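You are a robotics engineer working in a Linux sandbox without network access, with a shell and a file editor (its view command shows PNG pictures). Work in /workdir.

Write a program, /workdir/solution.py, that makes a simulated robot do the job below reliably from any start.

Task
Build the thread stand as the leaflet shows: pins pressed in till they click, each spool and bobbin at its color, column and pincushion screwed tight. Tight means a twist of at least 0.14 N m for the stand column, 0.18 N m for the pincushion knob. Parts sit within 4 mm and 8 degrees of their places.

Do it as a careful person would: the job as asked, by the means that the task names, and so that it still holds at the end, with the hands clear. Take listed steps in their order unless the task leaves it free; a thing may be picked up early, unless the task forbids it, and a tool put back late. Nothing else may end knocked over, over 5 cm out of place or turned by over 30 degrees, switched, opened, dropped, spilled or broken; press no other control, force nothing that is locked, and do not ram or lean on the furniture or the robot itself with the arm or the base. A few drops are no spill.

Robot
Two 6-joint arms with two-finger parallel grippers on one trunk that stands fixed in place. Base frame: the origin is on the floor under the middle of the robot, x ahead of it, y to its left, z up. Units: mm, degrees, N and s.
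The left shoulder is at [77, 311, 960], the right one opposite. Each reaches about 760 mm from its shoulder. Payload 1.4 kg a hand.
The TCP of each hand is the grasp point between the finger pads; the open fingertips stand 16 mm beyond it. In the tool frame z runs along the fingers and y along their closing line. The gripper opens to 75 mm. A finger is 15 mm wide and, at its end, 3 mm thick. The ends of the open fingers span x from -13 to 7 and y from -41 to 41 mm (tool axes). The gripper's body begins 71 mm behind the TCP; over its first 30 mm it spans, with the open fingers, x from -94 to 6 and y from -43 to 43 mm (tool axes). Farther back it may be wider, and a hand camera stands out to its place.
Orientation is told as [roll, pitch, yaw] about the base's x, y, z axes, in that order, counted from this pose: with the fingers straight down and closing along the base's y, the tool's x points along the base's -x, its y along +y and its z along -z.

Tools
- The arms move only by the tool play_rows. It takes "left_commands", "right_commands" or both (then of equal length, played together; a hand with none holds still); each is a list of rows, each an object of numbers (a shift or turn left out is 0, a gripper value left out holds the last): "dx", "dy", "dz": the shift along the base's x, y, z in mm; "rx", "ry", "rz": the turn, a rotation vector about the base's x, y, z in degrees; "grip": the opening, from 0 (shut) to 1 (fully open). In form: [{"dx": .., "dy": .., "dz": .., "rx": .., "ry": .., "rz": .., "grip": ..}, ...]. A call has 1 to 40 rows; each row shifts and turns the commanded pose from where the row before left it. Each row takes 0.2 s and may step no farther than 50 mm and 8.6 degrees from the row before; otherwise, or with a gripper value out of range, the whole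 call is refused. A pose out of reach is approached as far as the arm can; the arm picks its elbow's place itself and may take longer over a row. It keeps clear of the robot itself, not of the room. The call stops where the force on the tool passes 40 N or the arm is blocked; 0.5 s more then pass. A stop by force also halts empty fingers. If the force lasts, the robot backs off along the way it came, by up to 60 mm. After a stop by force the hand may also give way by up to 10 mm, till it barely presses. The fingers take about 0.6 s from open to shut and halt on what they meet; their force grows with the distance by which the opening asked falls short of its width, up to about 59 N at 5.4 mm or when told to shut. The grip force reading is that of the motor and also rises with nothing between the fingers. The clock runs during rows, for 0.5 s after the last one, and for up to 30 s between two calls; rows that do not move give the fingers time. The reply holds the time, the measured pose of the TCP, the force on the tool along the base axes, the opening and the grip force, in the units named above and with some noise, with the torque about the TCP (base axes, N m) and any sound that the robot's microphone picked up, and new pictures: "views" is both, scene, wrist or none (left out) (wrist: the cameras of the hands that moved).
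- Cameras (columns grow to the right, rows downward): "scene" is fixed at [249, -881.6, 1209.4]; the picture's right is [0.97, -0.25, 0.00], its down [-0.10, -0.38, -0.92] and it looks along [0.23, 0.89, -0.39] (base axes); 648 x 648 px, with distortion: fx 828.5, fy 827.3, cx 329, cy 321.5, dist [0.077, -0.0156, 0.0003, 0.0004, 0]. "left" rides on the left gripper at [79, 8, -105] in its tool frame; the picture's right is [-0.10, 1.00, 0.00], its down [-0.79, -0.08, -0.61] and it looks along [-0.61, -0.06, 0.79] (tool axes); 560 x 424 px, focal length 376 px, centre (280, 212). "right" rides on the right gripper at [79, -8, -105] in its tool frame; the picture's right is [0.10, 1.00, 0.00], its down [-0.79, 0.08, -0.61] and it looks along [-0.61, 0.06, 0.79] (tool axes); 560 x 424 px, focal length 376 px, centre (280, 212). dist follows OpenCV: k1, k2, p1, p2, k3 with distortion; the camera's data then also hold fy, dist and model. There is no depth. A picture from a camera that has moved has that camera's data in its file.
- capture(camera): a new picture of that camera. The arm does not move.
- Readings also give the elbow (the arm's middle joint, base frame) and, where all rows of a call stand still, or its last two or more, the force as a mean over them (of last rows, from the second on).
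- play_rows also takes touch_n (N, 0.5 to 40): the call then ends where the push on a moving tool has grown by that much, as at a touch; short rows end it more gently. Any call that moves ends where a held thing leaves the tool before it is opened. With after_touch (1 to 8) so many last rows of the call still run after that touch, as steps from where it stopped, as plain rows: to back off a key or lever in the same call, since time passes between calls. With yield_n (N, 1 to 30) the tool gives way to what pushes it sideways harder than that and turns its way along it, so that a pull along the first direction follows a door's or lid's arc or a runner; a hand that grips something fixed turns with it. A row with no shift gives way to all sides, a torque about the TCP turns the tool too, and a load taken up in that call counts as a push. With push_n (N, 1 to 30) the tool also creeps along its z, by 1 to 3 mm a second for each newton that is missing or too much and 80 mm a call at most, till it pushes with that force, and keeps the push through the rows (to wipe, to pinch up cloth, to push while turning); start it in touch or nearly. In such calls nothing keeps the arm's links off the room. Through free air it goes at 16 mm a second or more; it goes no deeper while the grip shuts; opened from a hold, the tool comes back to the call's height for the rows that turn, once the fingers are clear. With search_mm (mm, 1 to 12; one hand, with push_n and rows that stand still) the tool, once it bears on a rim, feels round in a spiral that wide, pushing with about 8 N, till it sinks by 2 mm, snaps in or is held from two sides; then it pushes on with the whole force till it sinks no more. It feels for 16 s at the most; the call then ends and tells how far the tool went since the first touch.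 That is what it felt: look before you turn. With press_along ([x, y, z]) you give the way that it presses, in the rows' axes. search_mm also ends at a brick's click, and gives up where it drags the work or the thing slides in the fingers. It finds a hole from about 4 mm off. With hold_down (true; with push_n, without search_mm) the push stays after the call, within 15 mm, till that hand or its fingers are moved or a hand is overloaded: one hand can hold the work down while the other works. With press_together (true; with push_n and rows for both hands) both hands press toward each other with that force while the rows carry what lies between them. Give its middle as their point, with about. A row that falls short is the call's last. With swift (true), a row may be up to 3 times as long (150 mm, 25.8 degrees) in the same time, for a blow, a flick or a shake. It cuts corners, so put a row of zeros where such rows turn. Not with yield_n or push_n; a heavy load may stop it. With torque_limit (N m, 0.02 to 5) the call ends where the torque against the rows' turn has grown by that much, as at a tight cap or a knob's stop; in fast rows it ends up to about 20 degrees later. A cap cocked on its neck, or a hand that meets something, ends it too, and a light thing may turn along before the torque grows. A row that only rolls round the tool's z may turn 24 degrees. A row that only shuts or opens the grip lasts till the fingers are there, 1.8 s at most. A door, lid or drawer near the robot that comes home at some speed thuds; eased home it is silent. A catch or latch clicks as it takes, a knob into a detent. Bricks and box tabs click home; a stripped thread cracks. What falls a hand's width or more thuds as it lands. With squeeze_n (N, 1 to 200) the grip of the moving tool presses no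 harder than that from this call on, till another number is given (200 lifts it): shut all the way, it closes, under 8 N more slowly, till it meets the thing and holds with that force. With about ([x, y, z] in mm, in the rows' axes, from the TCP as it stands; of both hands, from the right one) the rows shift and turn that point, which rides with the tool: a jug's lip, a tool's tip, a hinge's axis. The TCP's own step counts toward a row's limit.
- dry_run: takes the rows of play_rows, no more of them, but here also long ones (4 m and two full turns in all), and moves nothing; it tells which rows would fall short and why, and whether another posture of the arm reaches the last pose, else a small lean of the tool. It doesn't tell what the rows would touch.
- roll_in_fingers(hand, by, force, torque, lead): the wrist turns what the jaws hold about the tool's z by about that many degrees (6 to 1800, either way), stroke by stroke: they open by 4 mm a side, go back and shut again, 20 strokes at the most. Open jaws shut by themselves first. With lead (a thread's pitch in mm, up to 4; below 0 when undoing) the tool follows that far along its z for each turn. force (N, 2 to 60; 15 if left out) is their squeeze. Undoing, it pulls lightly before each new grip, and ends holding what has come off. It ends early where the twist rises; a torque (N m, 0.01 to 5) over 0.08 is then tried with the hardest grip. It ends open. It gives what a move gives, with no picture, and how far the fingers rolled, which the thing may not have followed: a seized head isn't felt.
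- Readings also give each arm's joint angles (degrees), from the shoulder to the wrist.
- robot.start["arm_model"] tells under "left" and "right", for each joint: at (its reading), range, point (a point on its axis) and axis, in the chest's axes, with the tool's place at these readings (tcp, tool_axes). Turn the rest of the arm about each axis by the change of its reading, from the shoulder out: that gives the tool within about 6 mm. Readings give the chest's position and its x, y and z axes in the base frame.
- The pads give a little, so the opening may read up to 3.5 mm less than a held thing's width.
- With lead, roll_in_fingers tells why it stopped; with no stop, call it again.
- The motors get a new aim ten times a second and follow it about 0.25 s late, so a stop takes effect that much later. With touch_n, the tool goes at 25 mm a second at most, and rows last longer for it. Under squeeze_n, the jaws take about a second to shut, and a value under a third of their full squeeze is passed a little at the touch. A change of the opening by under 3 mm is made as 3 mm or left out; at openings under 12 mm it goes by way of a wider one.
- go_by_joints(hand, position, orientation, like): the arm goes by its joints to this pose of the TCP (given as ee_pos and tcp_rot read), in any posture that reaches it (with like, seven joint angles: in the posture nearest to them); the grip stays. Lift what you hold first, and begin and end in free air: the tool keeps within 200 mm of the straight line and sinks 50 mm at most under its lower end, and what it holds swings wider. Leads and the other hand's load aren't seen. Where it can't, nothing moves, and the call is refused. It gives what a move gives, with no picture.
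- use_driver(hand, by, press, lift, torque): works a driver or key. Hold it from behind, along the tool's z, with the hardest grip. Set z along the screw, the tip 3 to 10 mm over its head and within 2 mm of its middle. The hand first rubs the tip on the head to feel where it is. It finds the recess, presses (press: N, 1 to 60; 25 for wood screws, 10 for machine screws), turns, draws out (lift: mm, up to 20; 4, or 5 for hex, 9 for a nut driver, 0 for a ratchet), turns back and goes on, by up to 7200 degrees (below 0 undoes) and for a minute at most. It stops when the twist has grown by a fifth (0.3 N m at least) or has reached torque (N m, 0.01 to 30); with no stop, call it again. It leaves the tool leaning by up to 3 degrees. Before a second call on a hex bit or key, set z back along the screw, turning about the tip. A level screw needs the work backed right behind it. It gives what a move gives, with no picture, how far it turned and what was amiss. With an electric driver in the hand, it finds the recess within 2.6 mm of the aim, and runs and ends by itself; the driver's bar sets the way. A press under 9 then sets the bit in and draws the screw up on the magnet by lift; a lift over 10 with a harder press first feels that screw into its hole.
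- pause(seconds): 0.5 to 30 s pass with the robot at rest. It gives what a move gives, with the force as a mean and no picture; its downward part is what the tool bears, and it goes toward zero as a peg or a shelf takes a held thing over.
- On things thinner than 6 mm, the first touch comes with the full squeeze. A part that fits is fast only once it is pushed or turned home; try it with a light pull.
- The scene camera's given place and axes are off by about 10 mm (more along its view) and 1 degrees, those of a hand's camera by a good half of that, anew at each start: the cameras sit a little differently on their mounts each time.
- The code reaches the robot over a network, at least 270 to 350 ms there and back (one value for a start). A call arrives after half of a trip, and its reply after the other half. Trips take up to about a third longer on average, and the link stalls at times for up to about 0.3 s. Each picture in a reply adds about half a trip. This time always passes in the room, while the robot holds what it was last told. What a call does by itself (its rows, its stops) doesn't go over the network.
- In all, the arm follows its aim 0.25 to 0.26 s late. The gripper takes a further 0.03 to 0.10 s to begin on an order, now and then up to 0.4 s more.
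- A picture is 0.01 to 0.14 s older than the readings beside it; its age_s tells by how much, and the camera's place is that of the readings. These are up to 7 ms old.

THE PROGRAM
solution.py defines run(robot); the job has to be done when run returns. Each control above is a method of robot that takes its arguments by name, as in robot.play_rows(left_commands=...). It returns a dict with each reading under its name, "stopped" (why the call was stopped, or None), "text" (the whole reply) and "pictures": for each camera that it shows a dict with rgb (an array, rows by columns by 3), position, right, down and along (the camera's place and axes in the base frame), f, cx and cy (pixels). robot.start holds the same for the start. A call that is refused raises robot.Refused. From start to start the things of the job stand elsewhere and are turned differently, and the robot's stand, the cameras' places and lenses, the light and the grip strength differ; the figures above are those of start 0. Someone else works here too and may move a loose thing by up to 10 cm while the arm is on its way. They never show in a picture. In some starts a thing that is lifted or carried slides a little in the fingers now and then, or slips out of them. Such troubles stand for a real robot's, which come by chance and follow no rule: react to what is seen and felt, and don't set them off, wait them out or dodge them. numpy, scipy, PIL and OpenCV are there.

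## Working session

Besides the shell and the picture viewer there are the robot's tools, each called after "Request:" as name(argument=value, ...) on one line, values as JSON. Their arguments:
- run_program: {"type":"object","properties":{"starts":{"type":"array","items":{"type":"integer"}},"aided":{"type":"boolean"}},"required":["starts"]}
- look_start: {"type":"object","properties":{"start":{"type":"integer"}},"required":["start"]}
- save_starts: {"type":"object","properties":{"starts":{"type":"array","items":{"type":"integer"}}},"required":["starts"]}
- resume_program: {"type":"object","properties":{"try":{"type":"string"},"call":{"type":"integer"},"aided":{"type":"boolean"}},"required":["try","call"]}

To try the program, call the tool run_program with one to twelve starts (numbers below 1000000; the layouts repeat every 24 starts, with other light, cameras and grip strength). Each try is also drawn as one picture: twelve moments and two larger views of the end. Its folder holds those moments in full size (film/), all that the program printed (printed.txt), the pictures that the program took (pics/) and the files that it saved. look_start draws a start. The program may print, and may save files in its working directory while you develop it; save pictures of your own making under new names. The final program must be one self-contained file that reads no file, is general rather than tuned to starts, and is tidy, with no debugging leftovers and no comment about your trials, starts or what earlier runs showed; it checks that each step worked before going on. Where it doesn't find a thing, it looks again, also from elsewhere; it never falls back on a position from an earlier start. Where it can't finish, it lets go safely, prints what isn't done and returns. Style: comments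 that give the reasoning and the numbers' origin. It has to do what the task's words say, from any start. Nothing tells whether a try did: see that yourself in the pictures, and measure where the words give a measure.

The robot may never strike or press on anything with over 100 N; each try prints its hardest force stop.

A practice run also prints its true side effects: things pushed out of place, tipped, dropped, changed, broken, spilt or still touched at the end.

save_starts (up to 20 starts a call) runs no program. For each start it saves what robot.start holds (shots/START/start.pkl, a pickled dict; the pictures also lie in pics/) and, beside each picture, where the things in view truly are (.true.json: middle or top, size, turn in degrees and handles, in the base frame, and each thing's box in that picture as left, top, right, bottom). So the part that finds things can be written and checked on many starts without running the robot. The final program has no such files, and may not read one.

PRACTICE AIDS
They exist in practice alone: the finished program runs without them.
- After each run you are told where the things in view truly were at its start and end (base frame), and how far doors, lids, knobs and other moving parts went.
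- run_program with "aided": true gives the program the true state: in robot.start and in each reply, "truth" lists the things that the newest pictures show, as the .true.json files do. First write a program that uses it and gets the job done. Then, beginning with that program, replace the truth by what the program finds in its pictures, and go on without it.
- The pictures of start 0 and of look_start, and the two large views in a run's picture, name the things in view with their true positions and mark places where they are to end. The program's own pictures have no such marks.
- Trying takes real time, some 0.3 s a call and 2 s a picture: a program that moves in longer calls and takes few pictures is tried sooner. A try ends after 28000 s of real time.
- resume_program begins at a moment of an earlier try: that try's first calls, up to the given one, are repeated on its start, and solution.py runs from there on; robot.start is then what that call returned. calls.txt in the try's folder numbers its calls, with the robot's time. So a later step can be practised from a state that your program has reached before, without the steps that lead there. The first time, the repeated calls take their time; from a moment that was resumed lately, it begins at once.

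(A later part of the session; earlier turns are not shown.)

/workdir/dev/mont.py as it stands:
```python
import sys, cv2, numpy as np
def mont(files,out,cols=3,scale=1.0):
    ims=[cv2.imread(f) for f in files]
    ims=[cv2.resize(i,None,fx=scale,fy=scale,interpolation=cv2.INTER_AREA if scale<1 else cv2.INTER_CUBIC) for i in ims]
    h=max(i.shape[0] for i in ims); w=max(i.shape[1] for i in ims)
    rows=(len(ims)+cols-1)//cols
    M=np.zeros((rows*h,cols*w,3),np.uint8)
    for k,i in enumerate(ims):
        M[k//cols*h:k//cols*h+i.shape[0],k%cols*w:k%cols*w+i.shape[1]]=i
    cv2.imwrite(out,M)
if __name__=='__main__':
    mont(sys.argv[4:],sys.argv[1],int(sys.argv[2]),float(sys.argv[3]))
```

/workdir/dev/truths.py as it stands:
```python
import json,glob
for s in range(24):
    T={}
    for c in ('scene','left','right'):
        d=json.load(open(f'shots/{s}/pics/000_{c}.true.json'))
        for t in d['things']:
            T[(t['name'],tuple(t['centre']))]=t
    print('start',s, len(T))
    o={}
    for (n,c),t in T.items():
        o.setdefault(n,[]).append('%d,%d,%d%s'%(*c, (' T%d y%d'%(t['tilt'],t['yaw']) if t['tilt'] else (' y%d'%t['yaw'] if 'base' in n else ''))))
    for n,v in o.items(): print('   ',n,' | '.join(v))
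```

View /workdir/dev/m.png

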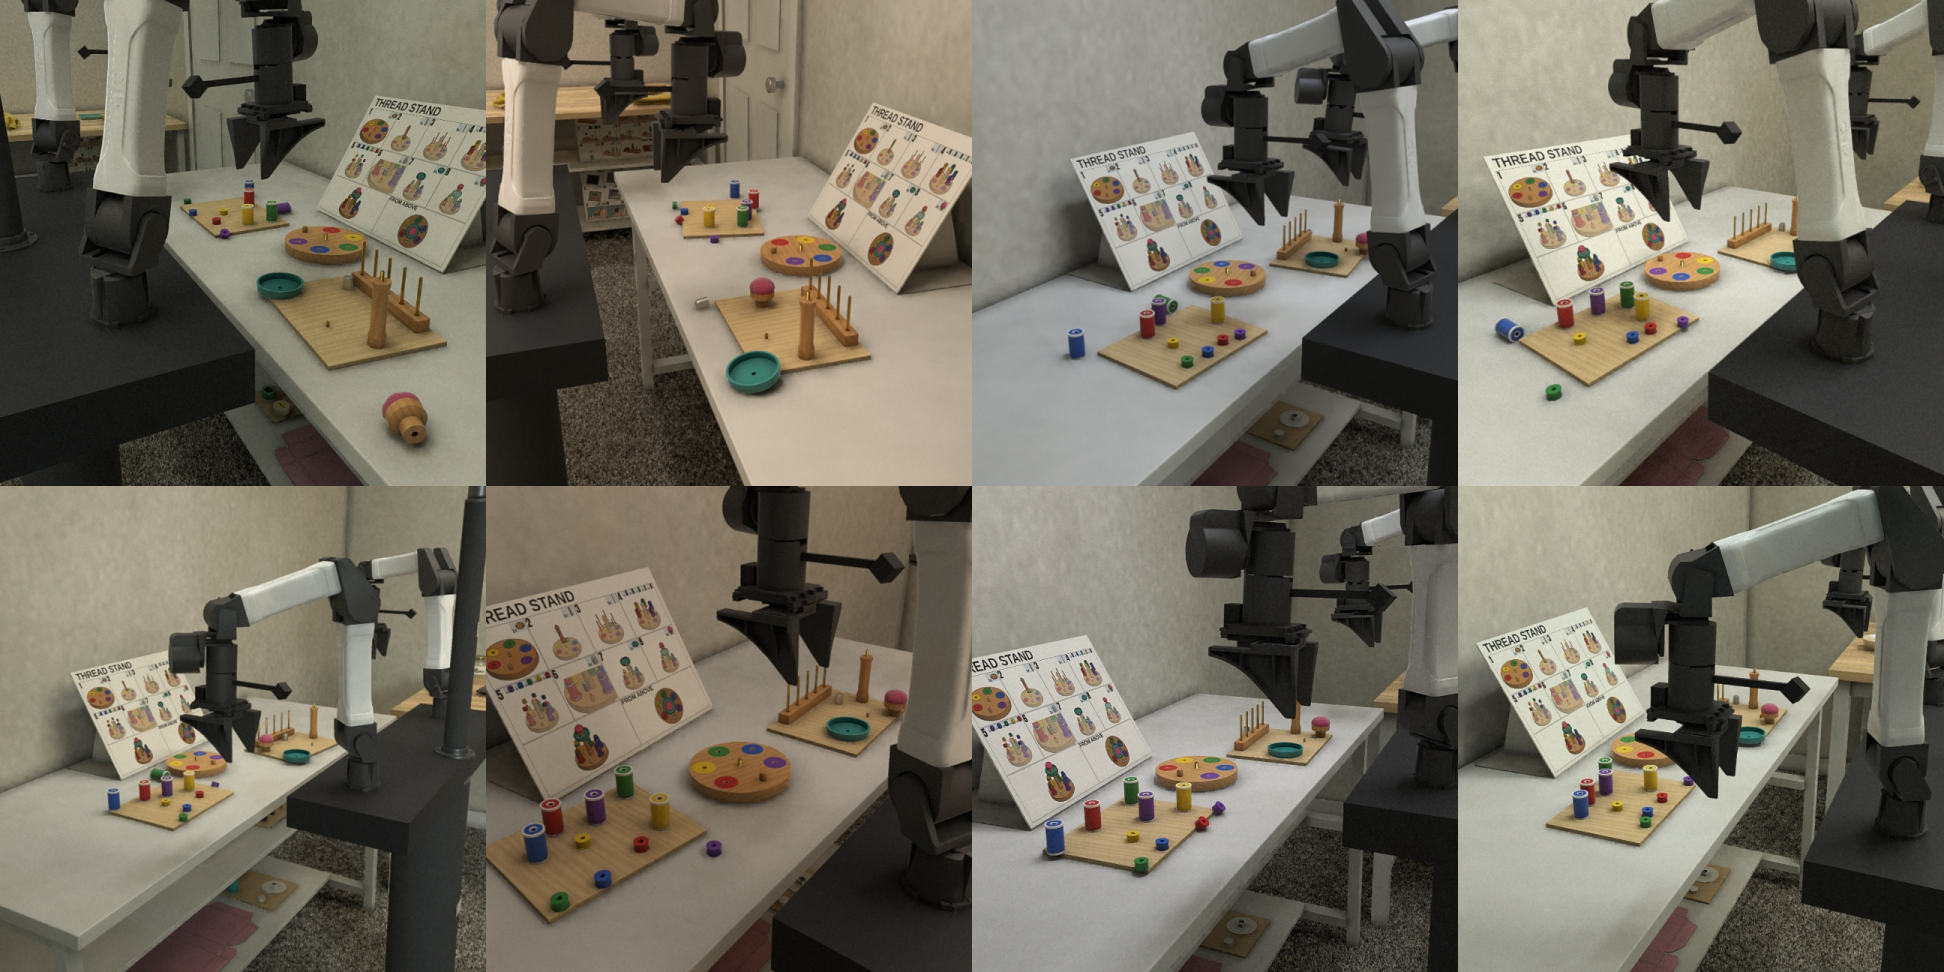

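View /workdir/dev/m2.png

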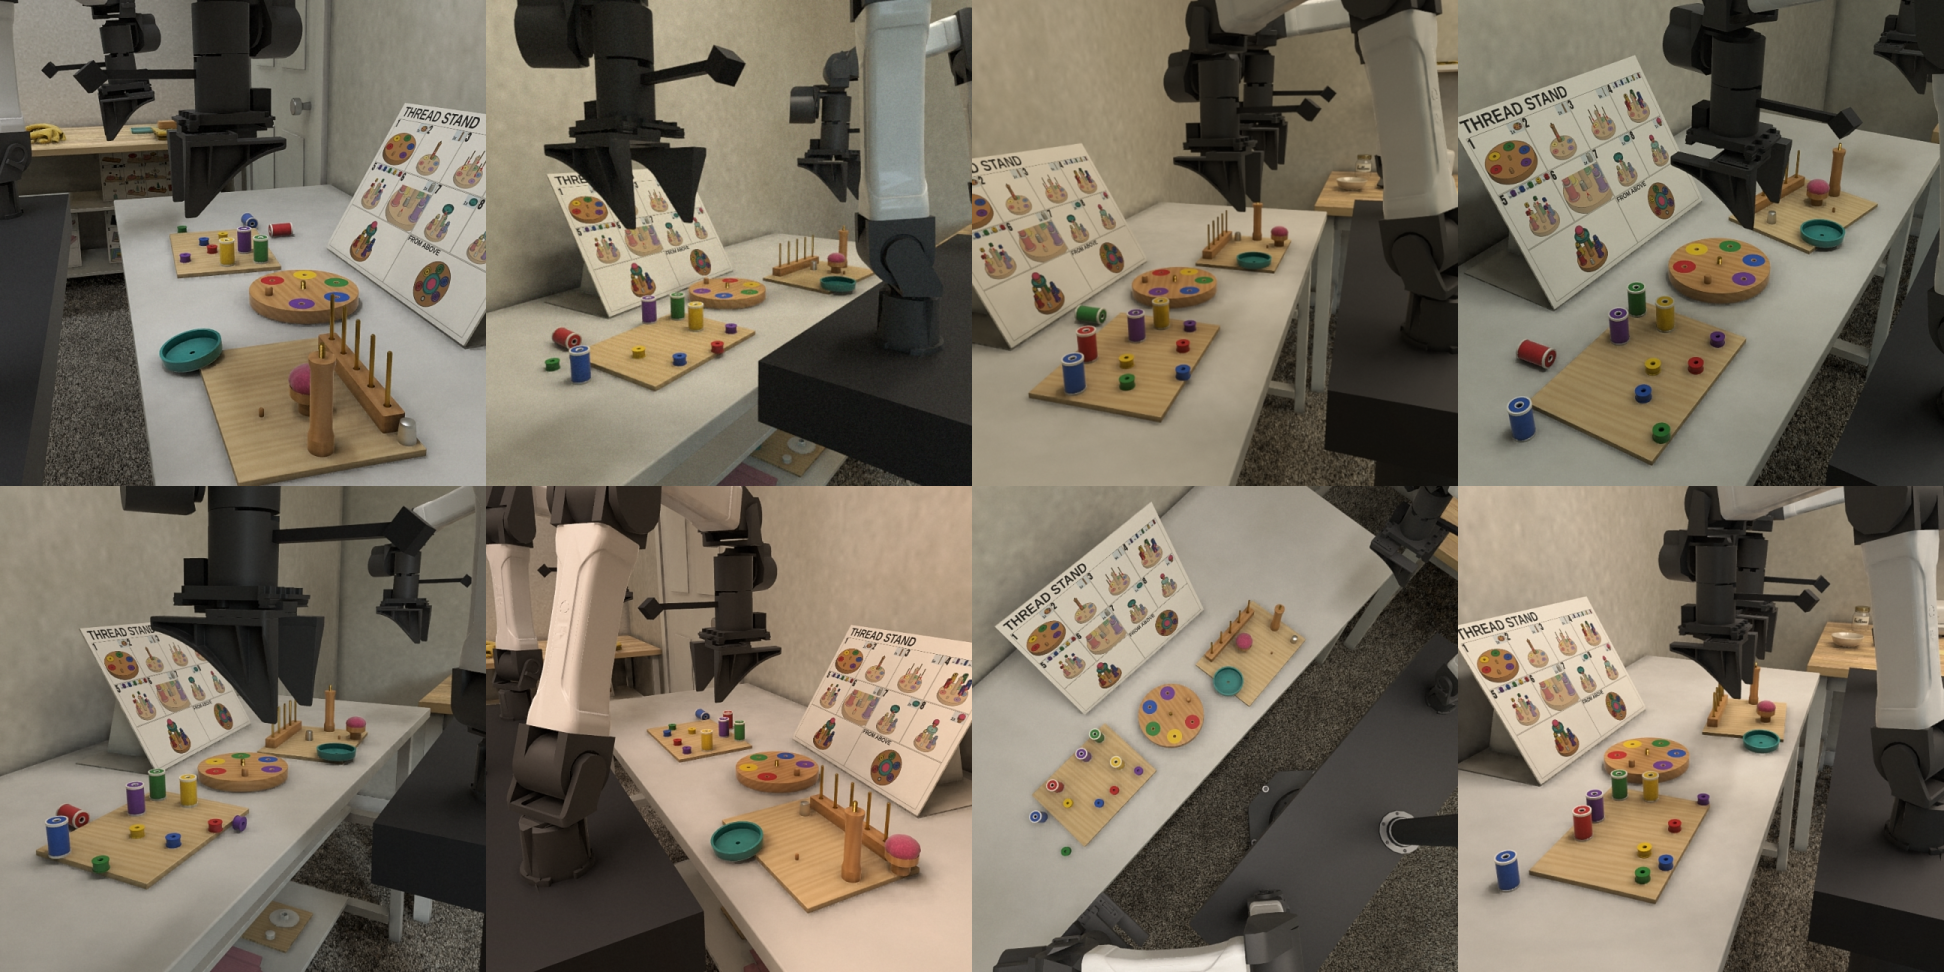

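```bash
cd /workdir
cat > solution.py <<'E'
import os, sys, pickle, time
import numpy as np
from scipy.spatial.transform import Rotation as Rot
R0=np.diag([-1.,1,-1])
def rot_of(rpy): return Rot.from_euler('xyz',rpy,degrees=True).as_matrix()@R0
def run(robot):
    print(os.getcwd(), os.listdir('.'), os.path.exists('/workdir/dev'), os.cpu_count())
    print([m for m in dir(robot) if not m.startswith('_')])
    log=[]
    last=robot.start
    def show(r,h):
        print({k:v for k,v in r.items() if k.startswith(h) or k in('stopped','time_s')})
    def goto(h,p,rpy,views='none'):
        nonlocal last
        p0=np.array(last[h+'_ee_pos']); Ra=rot_of(last[h+'_tcp_rot'])
        d=np.array(p)-p0; rv=np.degrees(Rot.from_matrix(rot_of(rpy)@Ra.T).as_rotvec())
        n=int(max(np.linalg.norm(d)/30,np.linalg.norm(rv)/7))+1
        rows=[dict(zip(('dx','dy','dz','rx','ry','rz'),map(float,np.r_[d,rv]/n)))]*n
        t=time.time()
        last=robot.play_rows(**{h+'_commands':rows},views=views)
        print('goto',h,p,rpy,n,'real',time.time()-t); print(last['text'])
        log.append(last)
    goto('left',[450,200,1020],[0,-25,-20],'wrist')
    goto('left',[540,120,1000],[0,-35,0],'wrist')
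    goto('left',[600,100,1000],[0,-45,0],'wrist')
    goto('left',[600,-20,1000],[0,-45,0],'wrist')
    goto('left',[560,-20,920],[0,-40,0],'wrist')
    goto('left',[560,100,920],[0,-40,0],'wrist')
    goto('left',[500,50,900],[0,0,0],'both')
    goto('left',[500,50,830],[0,0,0],'wrist')
    goto('left',[500,250,900],[0,0,0],'wrist')
    goto('right',[500,-250,950],[0,0,0],'wrist')
    goto('right',[500,-250,900],[0,0,0],'both')
    print(robot.dry_run(left_commands=[{'dx':200}]))
    pickle.dump(log,open('log.pkl','wb'))
E
```

```text
(no output)
```

Request:
run_program(starts=[0], aided=true)

```text
start 0: the program ran to its end; ended at 23 s after 12 calls; force stops 0; side effects: none; picture: runs/004_start0/film.png
truly, at the start (base frame, mm): thread stand base middle [519.0, 32.0, 767.0], turned 90.0 degrees; embroidery spool middle [646.0, 345.0, 772.0], turned -174.0 degrees; bobbin middle [502.0, 237.0, 764.0], turned 46.0 degrees; embroidery spool middle [540.0, 180.0, 780.0], turned 90.0 degrees; bobbin middle [540.0, 300.0, 764.0], turned 90.0 degrees; embroidery spool middle [609.0, 186.0, 780.0], turned 144.0 degrees; bobbin middle [522.0, 343.0, 764.0], turned 87.0 degrees; embroidery spool middle [564.0, 424.0, 763.0], turned -175.0 degrees; bobbin middle [451.0, 285.0, 764.0], turned 88.0 degrees; embroidery spool middle [616.0, 241.0, 780.0], turned 177.0 degrees; bobbin middle [480.0, 180.0, 764.0], turned 90.0 degrees; notions dish middle [519.0, -138.0, 765.0], turned -131.0 degrees; thimble middle [522.0, -342.0, 769.0], turned -97.0 degrees; spool pin middle [609.0, -201.0, 799.0], turned 73.0 degrees; spool pin middle [598.0, -236.0, 799.0], turned 73.0 degrees; spool pin middle [587.0, -271.0, 799.0], turned 73.0 degrees
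truly, at the end (base frame, mm): thread stand base middle [519.0, 32.0, 767.0], turned 90.0 degrees; embroidery spool middle [646.0, 345.0, 772.0], turned -174.0 degrees; bobbin middle [502.0, 237.0, 764.0], turned 46.0 degrees; embroidery spool middle [540.0, 180.0, 780.0], turned 90.0 degrees; bobbin middle [540.0, 300.0, 764.0], turned 90.0 degrees; embroidery spool middle [609.0, 186.0, 780.0], turned 144.0 degrees; bobbin middle [522.0, 343.0, 764.0], turned 87.0 degrees; embroidery spool middle [564.0, 424.0, 763.0], turned -175.0 degrees; bobbin middle [451.0, 285.0, 764.0], turned 88.0 degrees; embroidery spool middle [616.0, 241.0, 780.0], turned 177.0 degrees; bobbin middle [480.0, 180.0, 764.0], turned 90.0 degrees; notions dish middle [519.0, -138.0, 765.0], turned -131.0 degrees; thimble middle [522.0, -342.0, 769.0], turned -97.0 degrees; spool pin middle [609.0, -201.0, 799.0], turned 73.0 degrees; spool pin middle [598.0, -236.0, 799.0], turned 73.0 degrees; spool pin middle [587.0, -271.0, 799.0], turned 73.0 degrees
o clear posture reaches the last pose from here)', 'left hand would fall short': 'row 1 (row 1: joint 4 at its end (1 is at the shoulder); short by 192.0 mm and 0.0 degrees; no clear posture reaches the last pose from here)', 'truth': [{'name': 'thread stand base', 'centre': [519.0, 32.0, 767.0], 'size': [164.0, 164.0, 35.0], 'yaw': 90.0, 'tilt': 0, 'foot_top_z': [750.0, 785.0]}, {'name': 'embroidery spool', 'centre': [646.0, 345.0, 772.0], 'size': [27.0, 27.0, 45.0], 'yaw': -174.0, 'tilt': 0, 'foot_top_z': [750.0, 795.0]}, {'name': 'bobbin', 'centre': [502.0, 237.0, 764.0], 'size': [20.0, 20.0, 12.0], 'yaw': 46.0, 'tilt': 0, 'foot_top_z': [758.0, 770.0]}, {'name': 'embroidery spool', 'centre': [540.0, 180.0, 780.0], 'size': [27.0, 27.0,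 45.0], 'yaw': 90.0, 'tilt': 0, 'foot_top_z': [758.0, 803.0]}, {'name': 'bobbin', 'centre': [540.0, 300.0, 764.0], 'size': [20.0, 20.0, 12.0], 'yaw': 90.0, 'tilt': 0, 'foot_top_z': [758.0, 770.0]}, {'name': 'embroidery spool', 'centre': [609.0, 186.0, 780.0], 'size': [27.0, 27.0, 45.0], 'yaw': 144.0, 'tilt': 0, 'foot_top_z': [758.0, 803.0]}, {'name': 'bobbin', 'centre': [522.0, 343.0, 764.0], 'size': [20.0, 20.0, 12.0], 'yaw': 87.0, 'tilt': 0, 'foot_top_z': [758.0, 770.0]}, {'name': 'embroidery spool', 'centre': [564.0, 424.0, 763.0], 'size': [27.0, 27.0, 45.0], 'yaw': -175.0, 'tilt': 90, 'foot_top_z': [745.0, 782.0]}, {'name': 'bobbin', 'centre': [451.0, 285.0, 764.0], 'size': [20.0, 20.0, 12.0], 'yaw': 88.0, 'tilt': 0, 'foot_top_z': [758.0, 770.0]}, {'name': 'embroidery spool', 'centre': [616.0, 241.0, 780.0], 'size': [27.0, 27.0, 45.0], 'yaw': 177.0, 'tilt': 0, 'foot_top_z': [758.0, 803.0]}, {'name': 'bobbin', 'centre': [480.0, 180.0, 764.0], 'size': [20.0, 20.0, 12.0], 'yaw': 90.0, 'tilt': 0, 'foot_top_z': [758.0, 770.0]}, {'name': 'notions dish', 'centre': [519.0, -138.0, 765.0], 'size': [78.0, 78.0, 15.0], 'yaw': -131.0, 'tilt': 0, 'foot_top_z': [758.0, 773.0]}, {'name': 'thimble', 'centre': [522.0, -342.0, 769.0], 'size': [18.0, 18.0, 22.0], 'yaw': -97.0, 'tilt': 0, 'foot_top_z': [758.0, 780.0]}, {'name': 'spool pin', 'centre': [609.0, -201.0, 799.0], 'size': [5.0, 5.0, 75.0], 'yaw': 73.0, 'tilt': 0, 'foot_top_z': [762.0, 837.0]}, {'name': 'spool pin', 'centre': [598.0, -236.0, 799.0], 'size': [5.0, 5.0, 75.0], 'yaw': 73.0, 'tilt': 0, 'foot_top_z': [762.0, 837.0]}, {'name': 'spool pin', 'centre': [587.0, -271.0, 799.0], 'size': [5.0, 5.0, 75.0], 'yaw': 73.0, 'tilt': 0, 'foot_top_z': [762.0, 837.0]}], 'pictures': {}}
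```

```bash
cd /workdir; ls runs/004_start0 runs/004_start0/pics; cut -c1-260 runs/004_start0/printed.txt | grep -v -E "^(chest|right_|left_torque|left_gr|left_elbow)" | head -90; cat runs/004_start0/calls.txt | cut -c1-200
```

```text
runs/004_start0:
calls.txt
film
film.png
log.pkl
pics
printed.txt
solution.py

runs/004_start0/pics:
000_left.json
000_left.png
000_right.json
000_right.png
000_scene.json
000_scene.png
001_left.json
001_left.png
002_left.json
002_left.png
003_left.json
003_left.png
005_left.json
005_left.png
006_left.json
006_left.png
007_left.json
007_left.png
009_left.json
009_left.png
009_scene.json
009_scene.png
010_left.json
010_left.png
011_left.json
011_left.png
012_right.json
012_right.png
014_right.json
014_right.png
014_scene.json
014_scene.png
/workdir/runs/004_start0 ['.link', 'solution.py', 'printed.txt', 'pics'] True 2
['Refused', 'start']
goto left [450, 200, 1020] [0, -25, -20] 11 real 1.9940745830535889
time_s: 2.9
left_ee_pos: [441.5, 200.6, 1020.5]
left_tcp_rot: [-0.6, -24.2, -20.7]
left_contact_force: [-2.1, 0.6, -1.2]
left_joint angles: [13.9, 14.9, 0.0, 79.1, 62.0, 86.6, -6.2]
left joints allow a turn about the tool's z of: [110.0, -130.0]
goto left [540, 120, 1000] [0, -35, 0] 5 real 1.47291898727417
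time_s: 4.8
left_ee_pos: [542.0, 119.2, 1000.8]
left_tcp_rot: [0.0, -34.7, -1.2]
left_contact_force: [-4.1, 2.7, -1.2]
left_joint angles: [23.0, 35.3, 0.0, 57.2, 54.8, 102.3, 18.2]
left joints allow a turn about the tool's z of: [140.0, -100.0]
goto left [600, 100, 1000] [0, -45, 0] 3 real 1.1900920867919922
time_s: 6.4
left_ee_pos: [599.2, 105.2, 999.8]
left_tcp_rot: [-0.6, -44.3, 2.6]
left_contact_force: [-4.0, 2.2, -1.9]
left_joint angles: [23.4, 42.8, 0.0, 49.2, 46.5, 107.3, 19.2]
left joints allow a turn about the tool's z of: [140.0, -100.0]
goto left [600, -20, 1000] [0, -45, 0] 5 real 1.472677230834961
time_s: 8.0
left_ee_pos: [609.5, 34.6, 1012.0]
left_tcp_rot: [-2.3, -48.4, 1.6]
left_contact_force: [-3.2, 2.8, -1.8]
left_joint angles: [29.9, 57.9, 0.0, 20.7, 56.7, 110.9, 21.8]
left hand out of reach, approached as far as the arm can: row 3 (row 3: the arm can't take that pose from this posture; short by 15.0 mm and 0.0 degrees)
left joints allow a turn about the tool's z of: [0.0, -10.0]
goto left [560, -20, 920] [0, -40, 0] 4 real 1.380795955657959
time_s: 9.8
left_ee_pos: [555.8, -15.8, 898.2]
left_tcp_rot: [3.1, -36.6, -2.1]
left_contact_force: [4.7, -4.2, 0.6]
left_joint angles: [36.8, 61.7, 0.0, 33.7, 54.8, 112.6, 29.6]
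left joints allow a turn about the tool's z of: [30.0, -80.0]
goto left [560, 100, 920] [0, -40, 0] 4 real 1.5178115367889404
time_s: 11.6
left_ee_pos: [554.5, 104.9, 911.2]
left_tcp_rot: [1.5, -38.6, 1.8]
left_contact_force: [3.3, -1.5, 0.9]
left_joint angles: [25.4, 37.2, 0.0, 75.9, 32.1, 108.0, 22.0]
left joints allow a turn about the tool's z of: [140.0, -90.0]
goto left [500, 50, 900] [0, 0, 0] 6 real 2.628387689590454
time_s: 13.6
left_ee_pos: [530.1, 68.2, 930.1]
left_tcp_rot: [-2.3, -18.6, 0.8]
left_contact_force: [-4.0, 2.2, 0.0]
left_joint angles: [26.2, 61.2, 0.0, 22.8, 78.3, 96.3, 25.6]
left hand out of reach, approached as far as the arm can: row 5 (row 5: the arm can't take that pose from this posture; short by 12.0 mm and 6.0 degrees)
left joints allow a turn about the tool's z of: [0.0, -90.0]
goto left [500, 50, 830] [0, 0, 0] 4 real 1.1901521682739258
time_s: 14.9
left_ee_pos: [537.0, 61.2, 908.6]
left_tcp_rot: [-3.1, -18.0, 1.1]
left_contact_force: [-3.2, 1.5, -1.5]
left_joint angles: [26.2, 65.1, 0.0, 20.2, 77.2, 95.4, 26.0]
left hand out of reach, approached as far as the arm can: row 1 (row 1: joint 4 at its end (1 is at the shoulder); short by 8.0 mm and 2.0 degrees)
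left joints allow a turn about the tool's z of: [0.0, 0.0]
goto left [500, 250, 900] [0, 0, 0] 7 real 1.8447232246398926
time_s: 17.3
left_ee_pos: [486.5, 250.2, 881.8]
left_tcp_rot: [2.0, 4.2, 1.0]
left_contact_force: [3.4, -0.9, 0.0]
left_joint angles: [6.5, 56.2, 0.0, 45.0, 83.2, 91.5, 7.5]
left joints allow a turn about the tool's z of: [130.0, -110.0]
goto right [500, -250, 950] [0, 0, 0] 11 real 2.3266234397888184
time_s: 20.5
left_ee_pos: [488.4, 251.0, 883.8]
left_tcp_rot: [2.0, 3.7, 0.4]
left_contact_force: [4.5, -0.6, 0.7]
left_joint angles: [6.4, 56.1, 0.0, 44.5, 83.2, 91.5, 6.8]
right hand out of reach, approached as far as the arm can: row 11 (row 11: joint 4 at its end (1 is at the shoulder); short by 31.0 mm and 0.0 degrees)
right joints allow a turn about the tool's z of: [110.0, -120.0]
goto right [500, -250, 900] [0, 0, 0] 3 real 2.4172861576080322
time_s: 22.1
left_ee_pos: [488.3, 251.0, 883.9]
left_tcp_rot: [1.9, 3.7, 0.4]
left_contact_force: [4.3, -0.7, 0.5]
left_joint angles: [6.4, 56.1, 0.0, 44.6, 83.2, 91.5, 6.8]
right joints allow a turn about the tool's z of: [110.0, -130.0]
{'stopped': None, 'text': 'left hand would fall short: row 1 (row 1: joint 4 at its end (1 is at the shoulder); short by 192.0 mm and 0.0 degrees; no clear posture reaches the last pose from here)', 'left hand would fall short': 'row 1 (row 1: joint 4 at its e
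1 2.9 s play_rows
2 4.8 s play_rows
3 6.4 s play_rows
4 8.0 s play_rows
5 9.8 s play_rows
6 11.6 s play_rows
7 13.6 s play_rows
8 14.9 s play_rows
9 17.3 s play_rows
10 20.5 s play_rows
11 22.1 s play_rows
12 22.7 s dry_run
```

```bash
cd /workdir; python3 - <<'E'
import cv2,numpy as np
ims=[cv2.imread(f'runs/004_start0/pics/{n}.png')[::-1,::-1] for n in ('001_left','002_left','003_left','005_left','006_left','007_left','009_left','010_left','011_left','012_right','014_right')]
ims.append(ims[0]*0)
M=np.vstack([np.hstack(ims[i:i+3]) for i in (0,3,6,9)])
cv2.imwrite('dev/m.png',M)
E
```

```text
(no output)
```

View /workdir/dev/m.png

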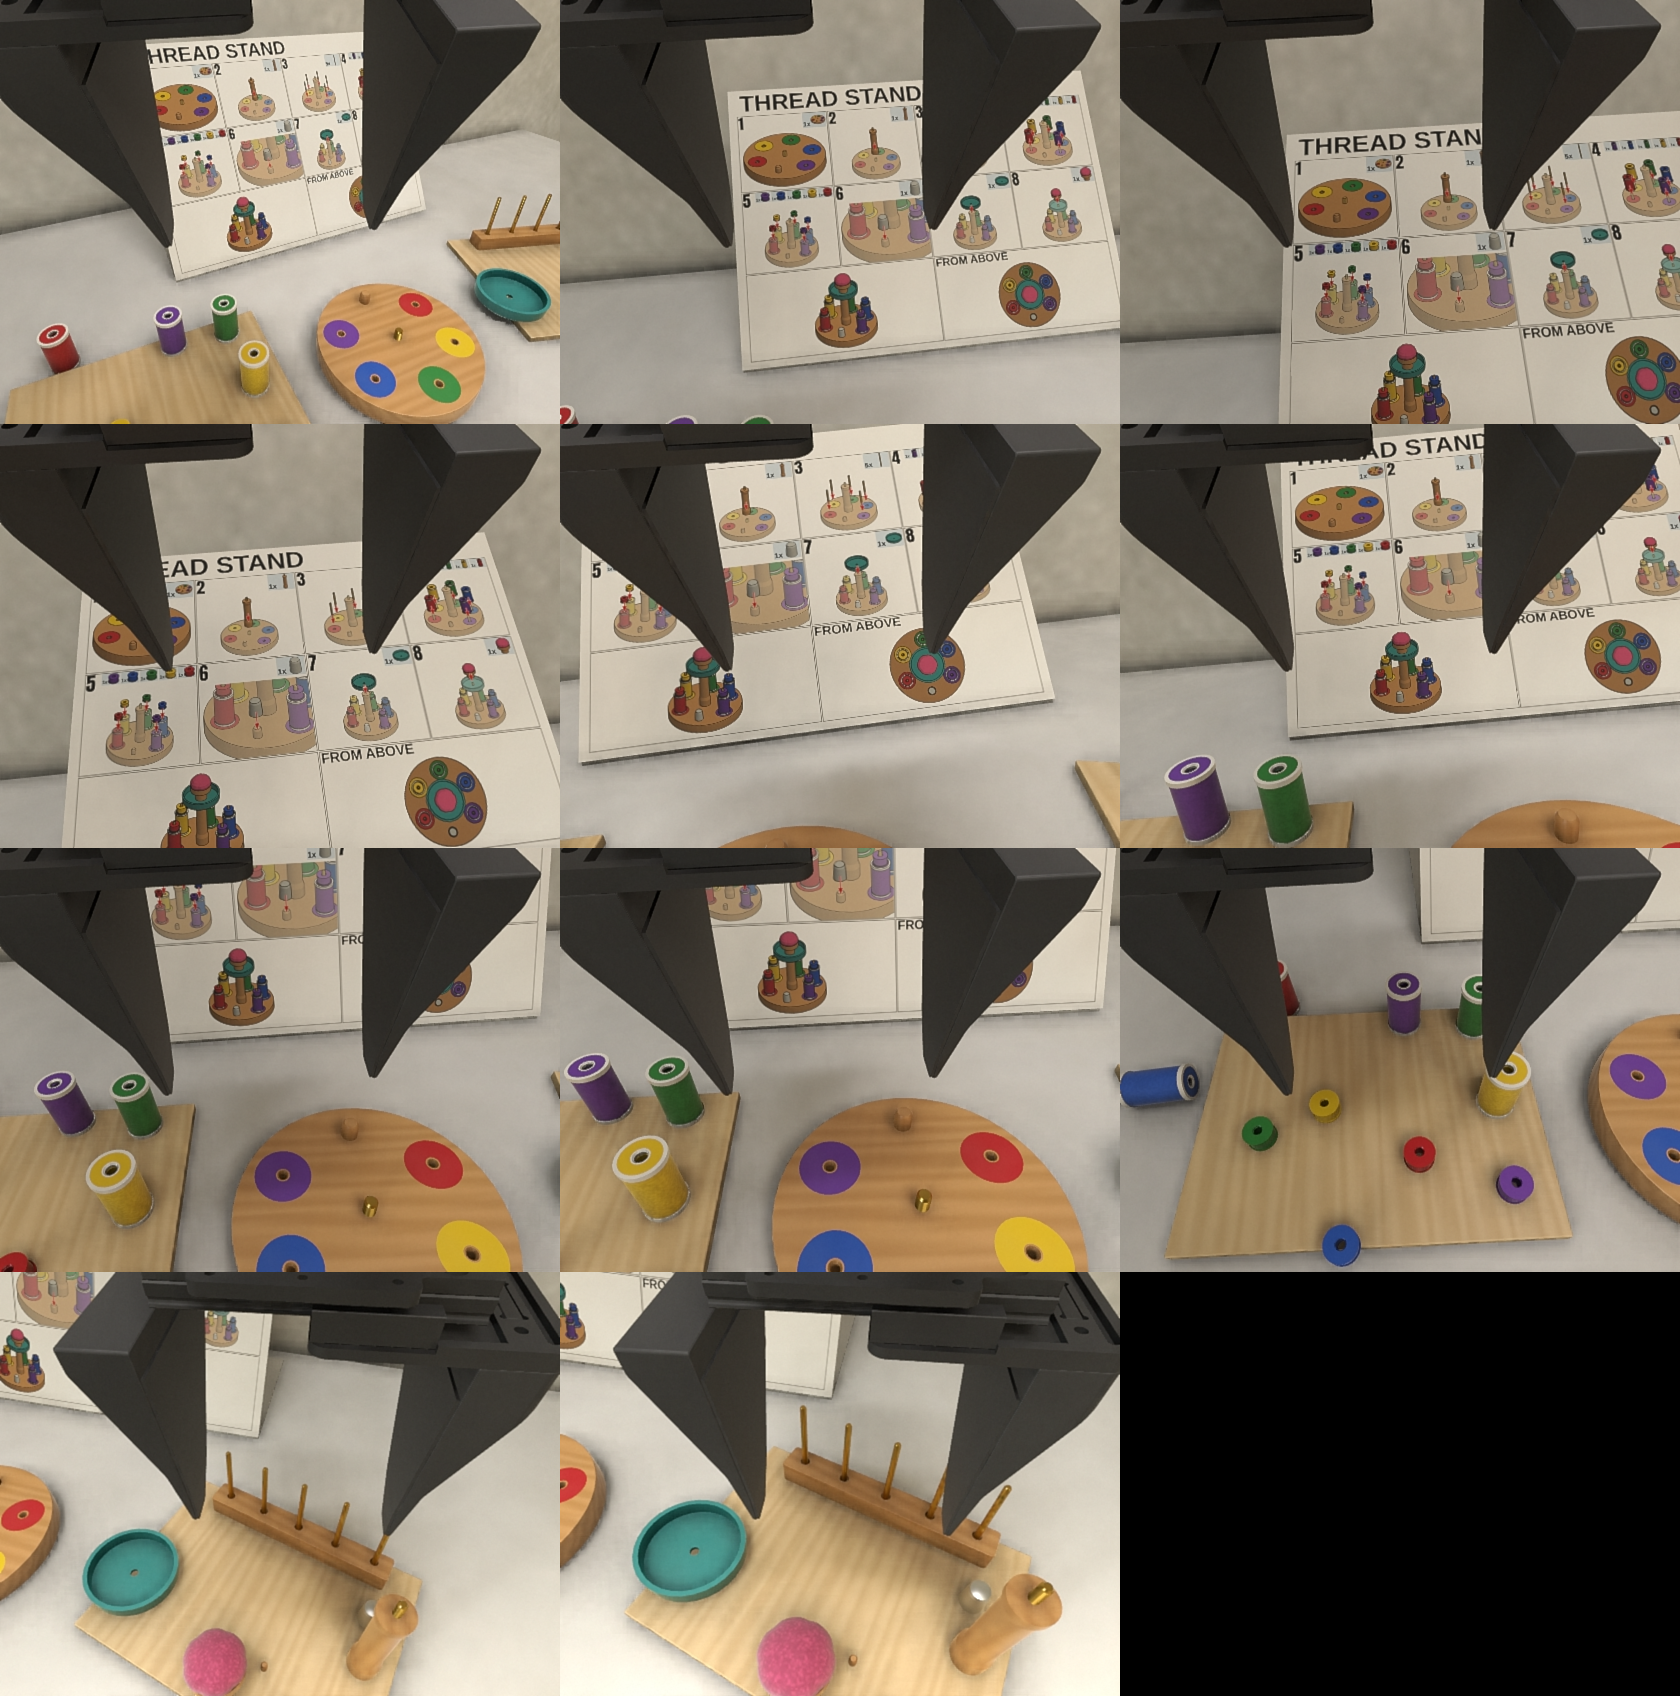

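```bash
cd /workdir; python3 - <<'E'
import cv2,numpy as np
a=cv2.imread('runs/004_start0/pics/005_left.png')[::-1,::-1][150:424,70:560]
b=cv2.imread('runs/004_start0/pics/007_left.png')[::-1,::-1][140:310,160:560]
a=cv2.resize(a,None,fx=3,fy=3,interpolation=cv2.INTER_CUBIC); b=cv2.resize(b,(a.shape[1],int(b.shape[0]*a.shape[1]/b.shape[1])),interpolation=cv2.INTER_CUBIC)
cv2.imwrite('dev/m.png',np.vstack([a,b]))
E
```

```text
(no output)
```

View /workdir/dev/m.png

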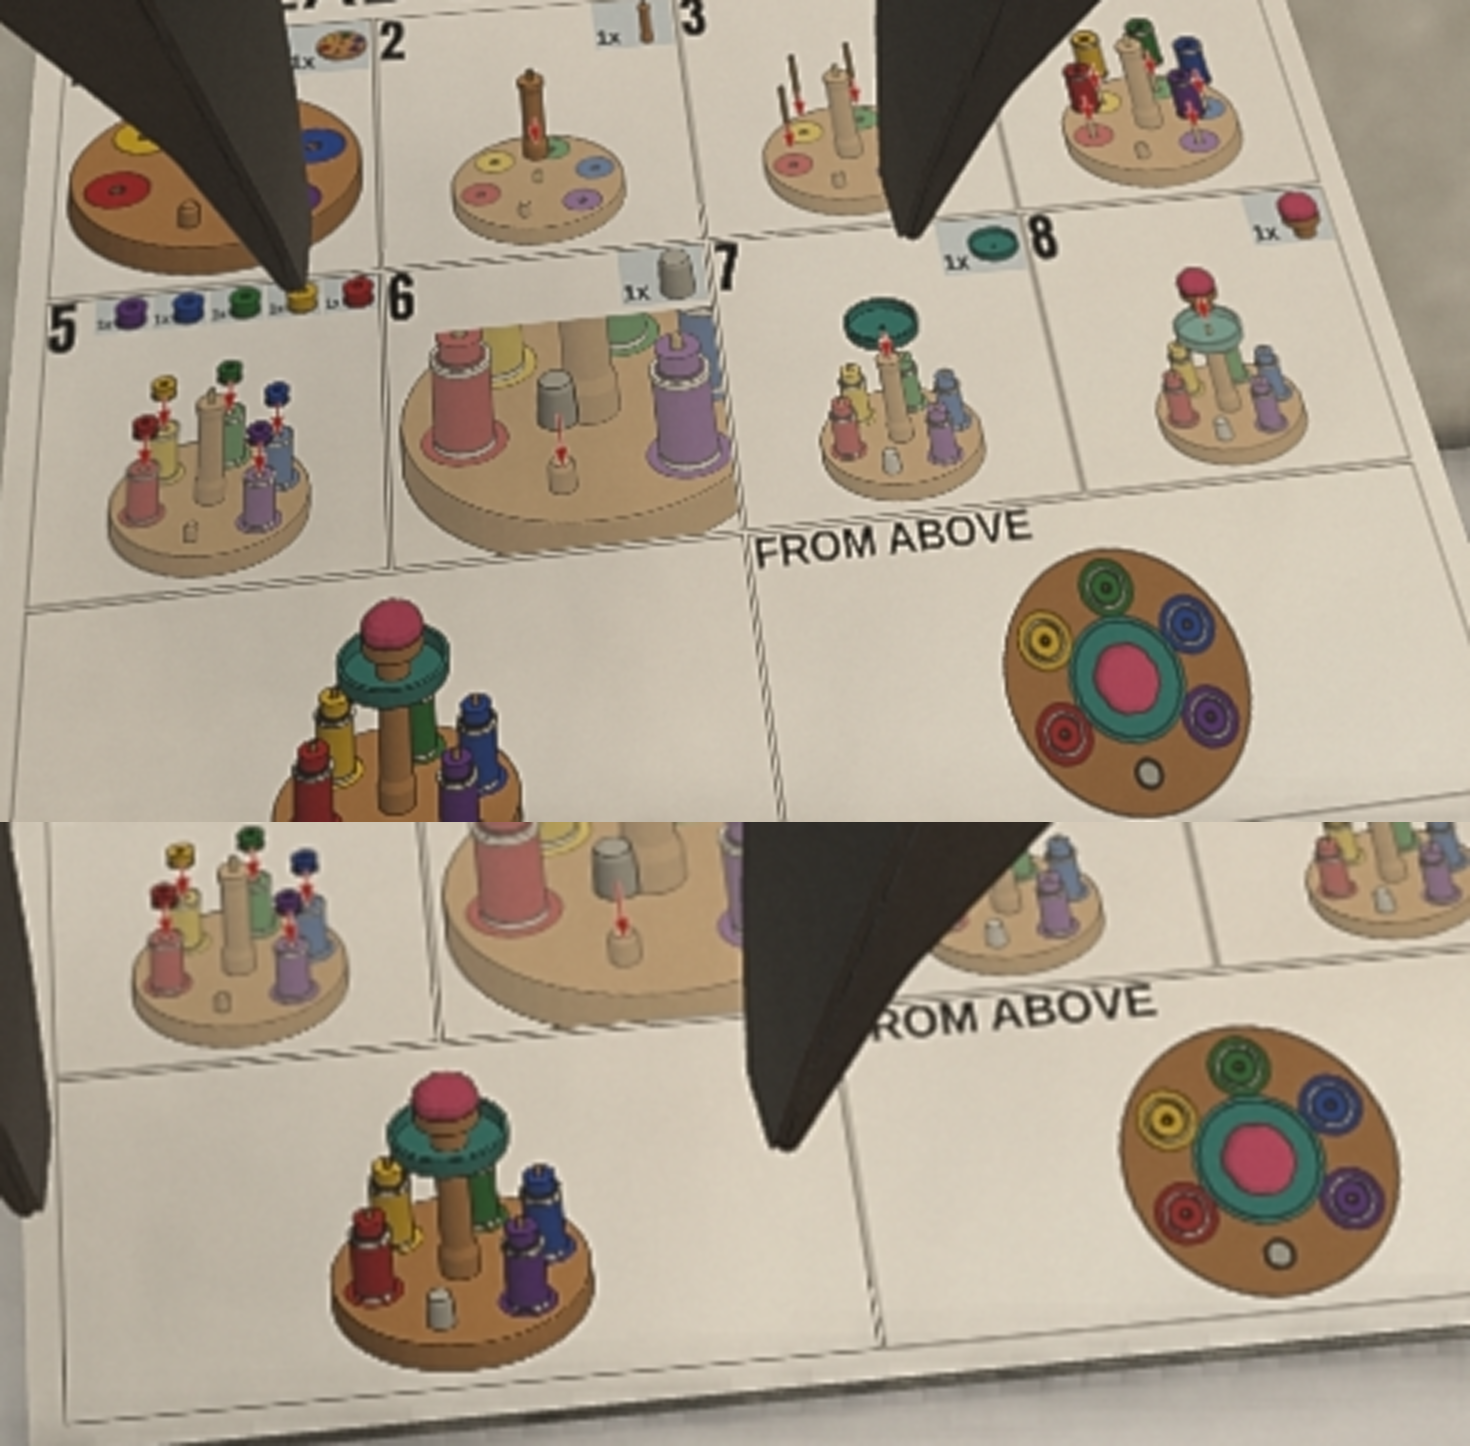

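```bash
cd /workdir
cat > dev/kin.py <<'E'
import numpy as np, pickle
from scipy.spatial.transform import Rotation as Rot
R0=np.diag([-1.,1,-1])
def rot_of(rpy): return Rot.from_euler('xyz',rpy,degrees=True).as_matrix()@R0
def rotv(v):
    v=np.asarray(v,float); a=np.sqrt(v@v)
    if a<1e-12: return np.eye(3)
    x,y,z=v/a; K=np.array([[0,-z,y],[z,0,-x],[-y,x,0]])
    return np.eye(3)+np.sin(a)*K+(1-np.cos(a))*K@K
def logv(R): return Rot.from_matrix(R).as_rotvec()
class Kin:
    def __init__(s,start,h):
        m=start['arm_model'][h]; u=[0,1,3,4,5,6]
        o=np.array(start['chest position']); A=np.array(start['chest axes']).T
        s.at=np.radians(m['at'])[u]; s.lim=np.radians(m['range'])[u]
        s.pt=np.array(m['point'])[u]@A.T+o; ax=np.array(m['axis'])[u]@A.T; s.ax=ax/np.linalg.norm(ax,axis=1)[:,None]
        s.p=A@m['tcp']+o; s.R=Rot.from_matrix(A@np.array(m['tool_axes']).T).as_matrix()
    def fk(s,q,full=False):
        R=np.eye(3); t=np.zeros(3); P=[];A=[]
        for i in range(6):
            P.append(R@s.pt[i]+t); A.append(R@s.ax[i])
            Ri=rotv(s.ax[i]*(q[i]-s.at[i])); t=t+R@(s.pt[i]-Ri@s.pt[i]); R=R@Ri
        p=R@s.p+t; R=R@s.R
        if not full: return p,R
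        P=np.array(P);A=np.array(A)
        return p,R,np.vstack([np.cross(A,p-P).T,A.T]),P
    def ik(s,p,R,q=None):
        q=s.at.copy() if q is None else q.copy(); W=np.array([1,1,1,200,200,200.])
        for it in range(60):
            p1,R1,J,_=s.fk(q,True); e=np.r_[p-p1,logv(R@R1.T)]*W
            if np.abs(e).max()<1e-3: return q,True
            J=J*W[:,None]; d=np.linalg.solve(J.T@J+np.eye(6)*(1+0.5*np.linalg.norm(e)),J.T@e)
            q=np.clip(q+d*min(1,0.4/np.abs(d).max()),s.lim[:,0],s.lim[:,1]); q[2]=max(q[2],np.radians(15))
        return q,False
E
cat > dev/ws.py <<'E'
import sys; sys.path.insert(0,'dev')
from kin import *
for s in (0,1,5):
  st=pickle.load(open(f'shots/{s}/start.pkl','rb'))
  for h in ('left','right'):
    k=Kin(st,h); q0=np.radians([0,0,90,0,90,0]); p,R,J,P=k.fk(q0,True)
    print(s,h,np.round(P,1).tolist(),p.round(1),R.round(3).tolist(),J[3:].T.round(3).tolist())
st=pickle.load(open('shots/0/start.pkl','rb')); k=Kin(st,'left')
for yaw in (0,90,110):
  for tilt in (0,10,20,30,45,60,90):
    out=[]
    for z in (765,800,850,900,950):
        ok=[];q=None
        for r in range(150,760,10):
            R=rotv([0,-np.radians(tilt),0])@rot_of([0,0,yaw])
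            q1,good=k.ik(np.array([60+r,300,z]),R,q)
            if good and q1[2]>np.radians(22): ok.append(r); q=q1
        out.append((min(ok),max(ok)) if ok else None)
    print('yaw',yaw,'tilt',tilt,out)
E
python3 dev/ws.py
```

```text
0 left [[60.1, 300.0, 919.0], [80.1, 300.0, 959.9], [80.1, 300.0, 1223.9], [325.1, 299.9, 1283.9], [399.1, 300.0, 1323.4], [434.4, 300.0, 1283.9]] [ 565.4  300.  1239.9] [[-0.0, -0.0, 1.0], [0.0, 1.0, 0.0], [-1.0, 0.0, -0.0]] [[0.0, 0.0, -1.0], [-0.0, 1.0, 0.0], [-0.0, 1.0, -0.0], [-0.0, 1.0, 0.0], [0.0, 0.0, 1.0], [-1.0, -0.0, 0.0]]
0 right [[60.1, -300.0, 919.0], [80.1, -300.0, 959.9], [80.0, -299.9, 1223.8], [325.0, -300.0, 1283.9], [399.0, -300.0, 1323.5], [434.3, -300.0, 1283.9]] [ 565.3 -300.  1240. ] [[0.0, 0.0, 1.0], [-0.0, 1.0, -0.0], [-1.0, -0.0, 0.0]] [[0.0, 0.0, 1.0], [0.0, 1.0, 0.0], [0.0, 1.0, 0.0], [0.0, 1.0, -0.0], [0.0, -0.0, -1.0], [1.0, -0.0, 0.0]]
1 left [[60.0, 300.0, 919.3], [80.0, 300.0, 960.2], [80.0, 300.0, 1224.2], [324.9, 300.1, 1284.2], [398.9, 300.1, 1323.7], [434.2, 300.2, 1284.2]] [ 565.2  300.1 1240.3] [[0.0, -0.0, 1.0], [0.0, 1.0, 0.0], [-1.0, 0.0, 0.0]] [[0.0, 0.0, -1.0], [-0.0, 1.0, 0.0], [-0.0, 1.0, 0.0], [-0.0, 1.0, 0.0], [-0.0, -0.0, 1.0], [-1.0, -0.0, -0.0]]
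1 right [[60.2, -300.0, 919.3], [80.2, -300.0, 960.2], [80.3, -300.0, 1224.2], [325.2, -299.9, 1284.2], [399.2, -299.9, 1323.7], [434.5, -299.8, 1284.2]] [ 565.5 -299.8 1240.2] [[-0.0, -0.0, 1.0], [-0.0, 1.0, 0.0], [-1.0, -0.0, -0.0]] [[0.0, 0.0, 1.0], [-0.0, 1.0, 0.0], [-0.0, 1.0, -0.0], [-0.0, 1.0, -0.0], [-0.0, -0.0, -1.0], [1.0, 0.0, -0.0]]
5 left [[60.1, 300.0, 919.3], [80.1, 299.9, 960.2], [80.1, 300.0, 1224.2], [325.1, 300.0, 1284.3], [399.1, 300.0, 1323.7], [434.4, 300.0, 1284.3]] [ 565.4  300.  1240.2] [[0.0, -0.0, 1.0], [0.0, 1.0, 0.0], [-1.0, 0.0, 0.0]] [[0.0, 0.0, -1.0], [-0.0, 1.0, 0.0], [-0.0, 1.0, -0.0], [-0.0, 1.0, 0.0], [-0.0, 0.0, 1.0], [-1.0, -0.0, -0.0]]
5 right [[60.1, -300.0, 919.3], [80.1, -300.0, 960.2], [80.1, -300.0, 1224.1], [325.1, -299.9, 1284.2], [399.2, -300.0, 1323.7], [434.4, -300.0, 1284.2]] [ 565.4 -300.  1240.2] [[-0.0, -0.0, 1.0], [-0.0, 1.0, 0.0], [-1.0, -0.0, -0.0]] [[0.0, 0.0, 1.0], [-0.0, 1.0, 0.0], [-0.0, 1.0, -0.0], [-0.0, 1.0, -0.0], [-0.0, -0.0, -1.0], [1.0, 0.0, -0.0]]
yaw 0 tilt 0 [(150, 480), (150, 480), (150, 470), (150, 450), (150, 410)]
yaw 0 tilt 10 [(150, 530), (150, 520), (150, 510), (150, 490), (150, 470)]
yaw 0 tilt 20 [(150, 570), (150, 560), (150, 550), (150, 540), (150, 520)]
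yaw 0 tilt 30 [(180, 610), (150, 610), (150, 600), (150, 580), (150, 560)]
yaw 0 tilt 45 [(250, 670), (240, 670), (150, 660), (150, 650), (150, 630)]
yaw 0 tilt 60 [(310, 710), (300, 720), (280, 710), (180, 710), (160, 690)]
yaw 0 tilt 90 [(580, 750), (570, 750), (530, 750), (470, 750), (340, 750)]
yaw 90 tilt 0 [(150, 530), (150, 520), (150, 510), (150, 490), (150, 450)]
yaw 90 tilt 10 [(150, 570), (150, 560), (150, 550), (150, 540), (150, 520)]
yaw 90 tilt 20 [(180, 610), (150, 610), (150, 600), (150, 580), (150, 560)]
yaw 90 tilt 30 [(220, 650), (200, 650), (150, 640), (150, 630), (150, 610)]
yaw 90 tilt 45 [(270, 700), (270, 700), (240, 690), (150, 690), (150, 670)]
yaw 90 tilt 60 [(370, 730), (330, 730), (310, 740), (150, 730), (150, 720)]
yaw 90 tilt 90 [(150, 730), (150, 740), (150, 750), (150, 750), (150, 750)]
yaw 110 tilt 0 [(150, 540), (150, 540), (150, 530), (150, 510), (150, 470)]
yaw 110 tilt 10 [(150, 580), (150, 580), (150, 570), (150, 550), (150, 530)]
yaw 110 tilt 20 [(190, 620), (170, 620), (150, 610), (150, 600), (150, 580)]
yaw 110 tilt 30 [(240, 660), (220, 660), (150, 650), (150, 640), (150, 620)]
yaw 110 tilt 45 [(280, 710), (280, 710), (270, 710), (150, 700), (150, 690)]
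yaw 110 tilt 60 [(390, 740), (350, 740), (320, 740), (150, 740), (150, 730)]
yaw 110 tilt 90 [(150, 720), (150, 740), (150, 750), (150, 750), (150, 750)]
```

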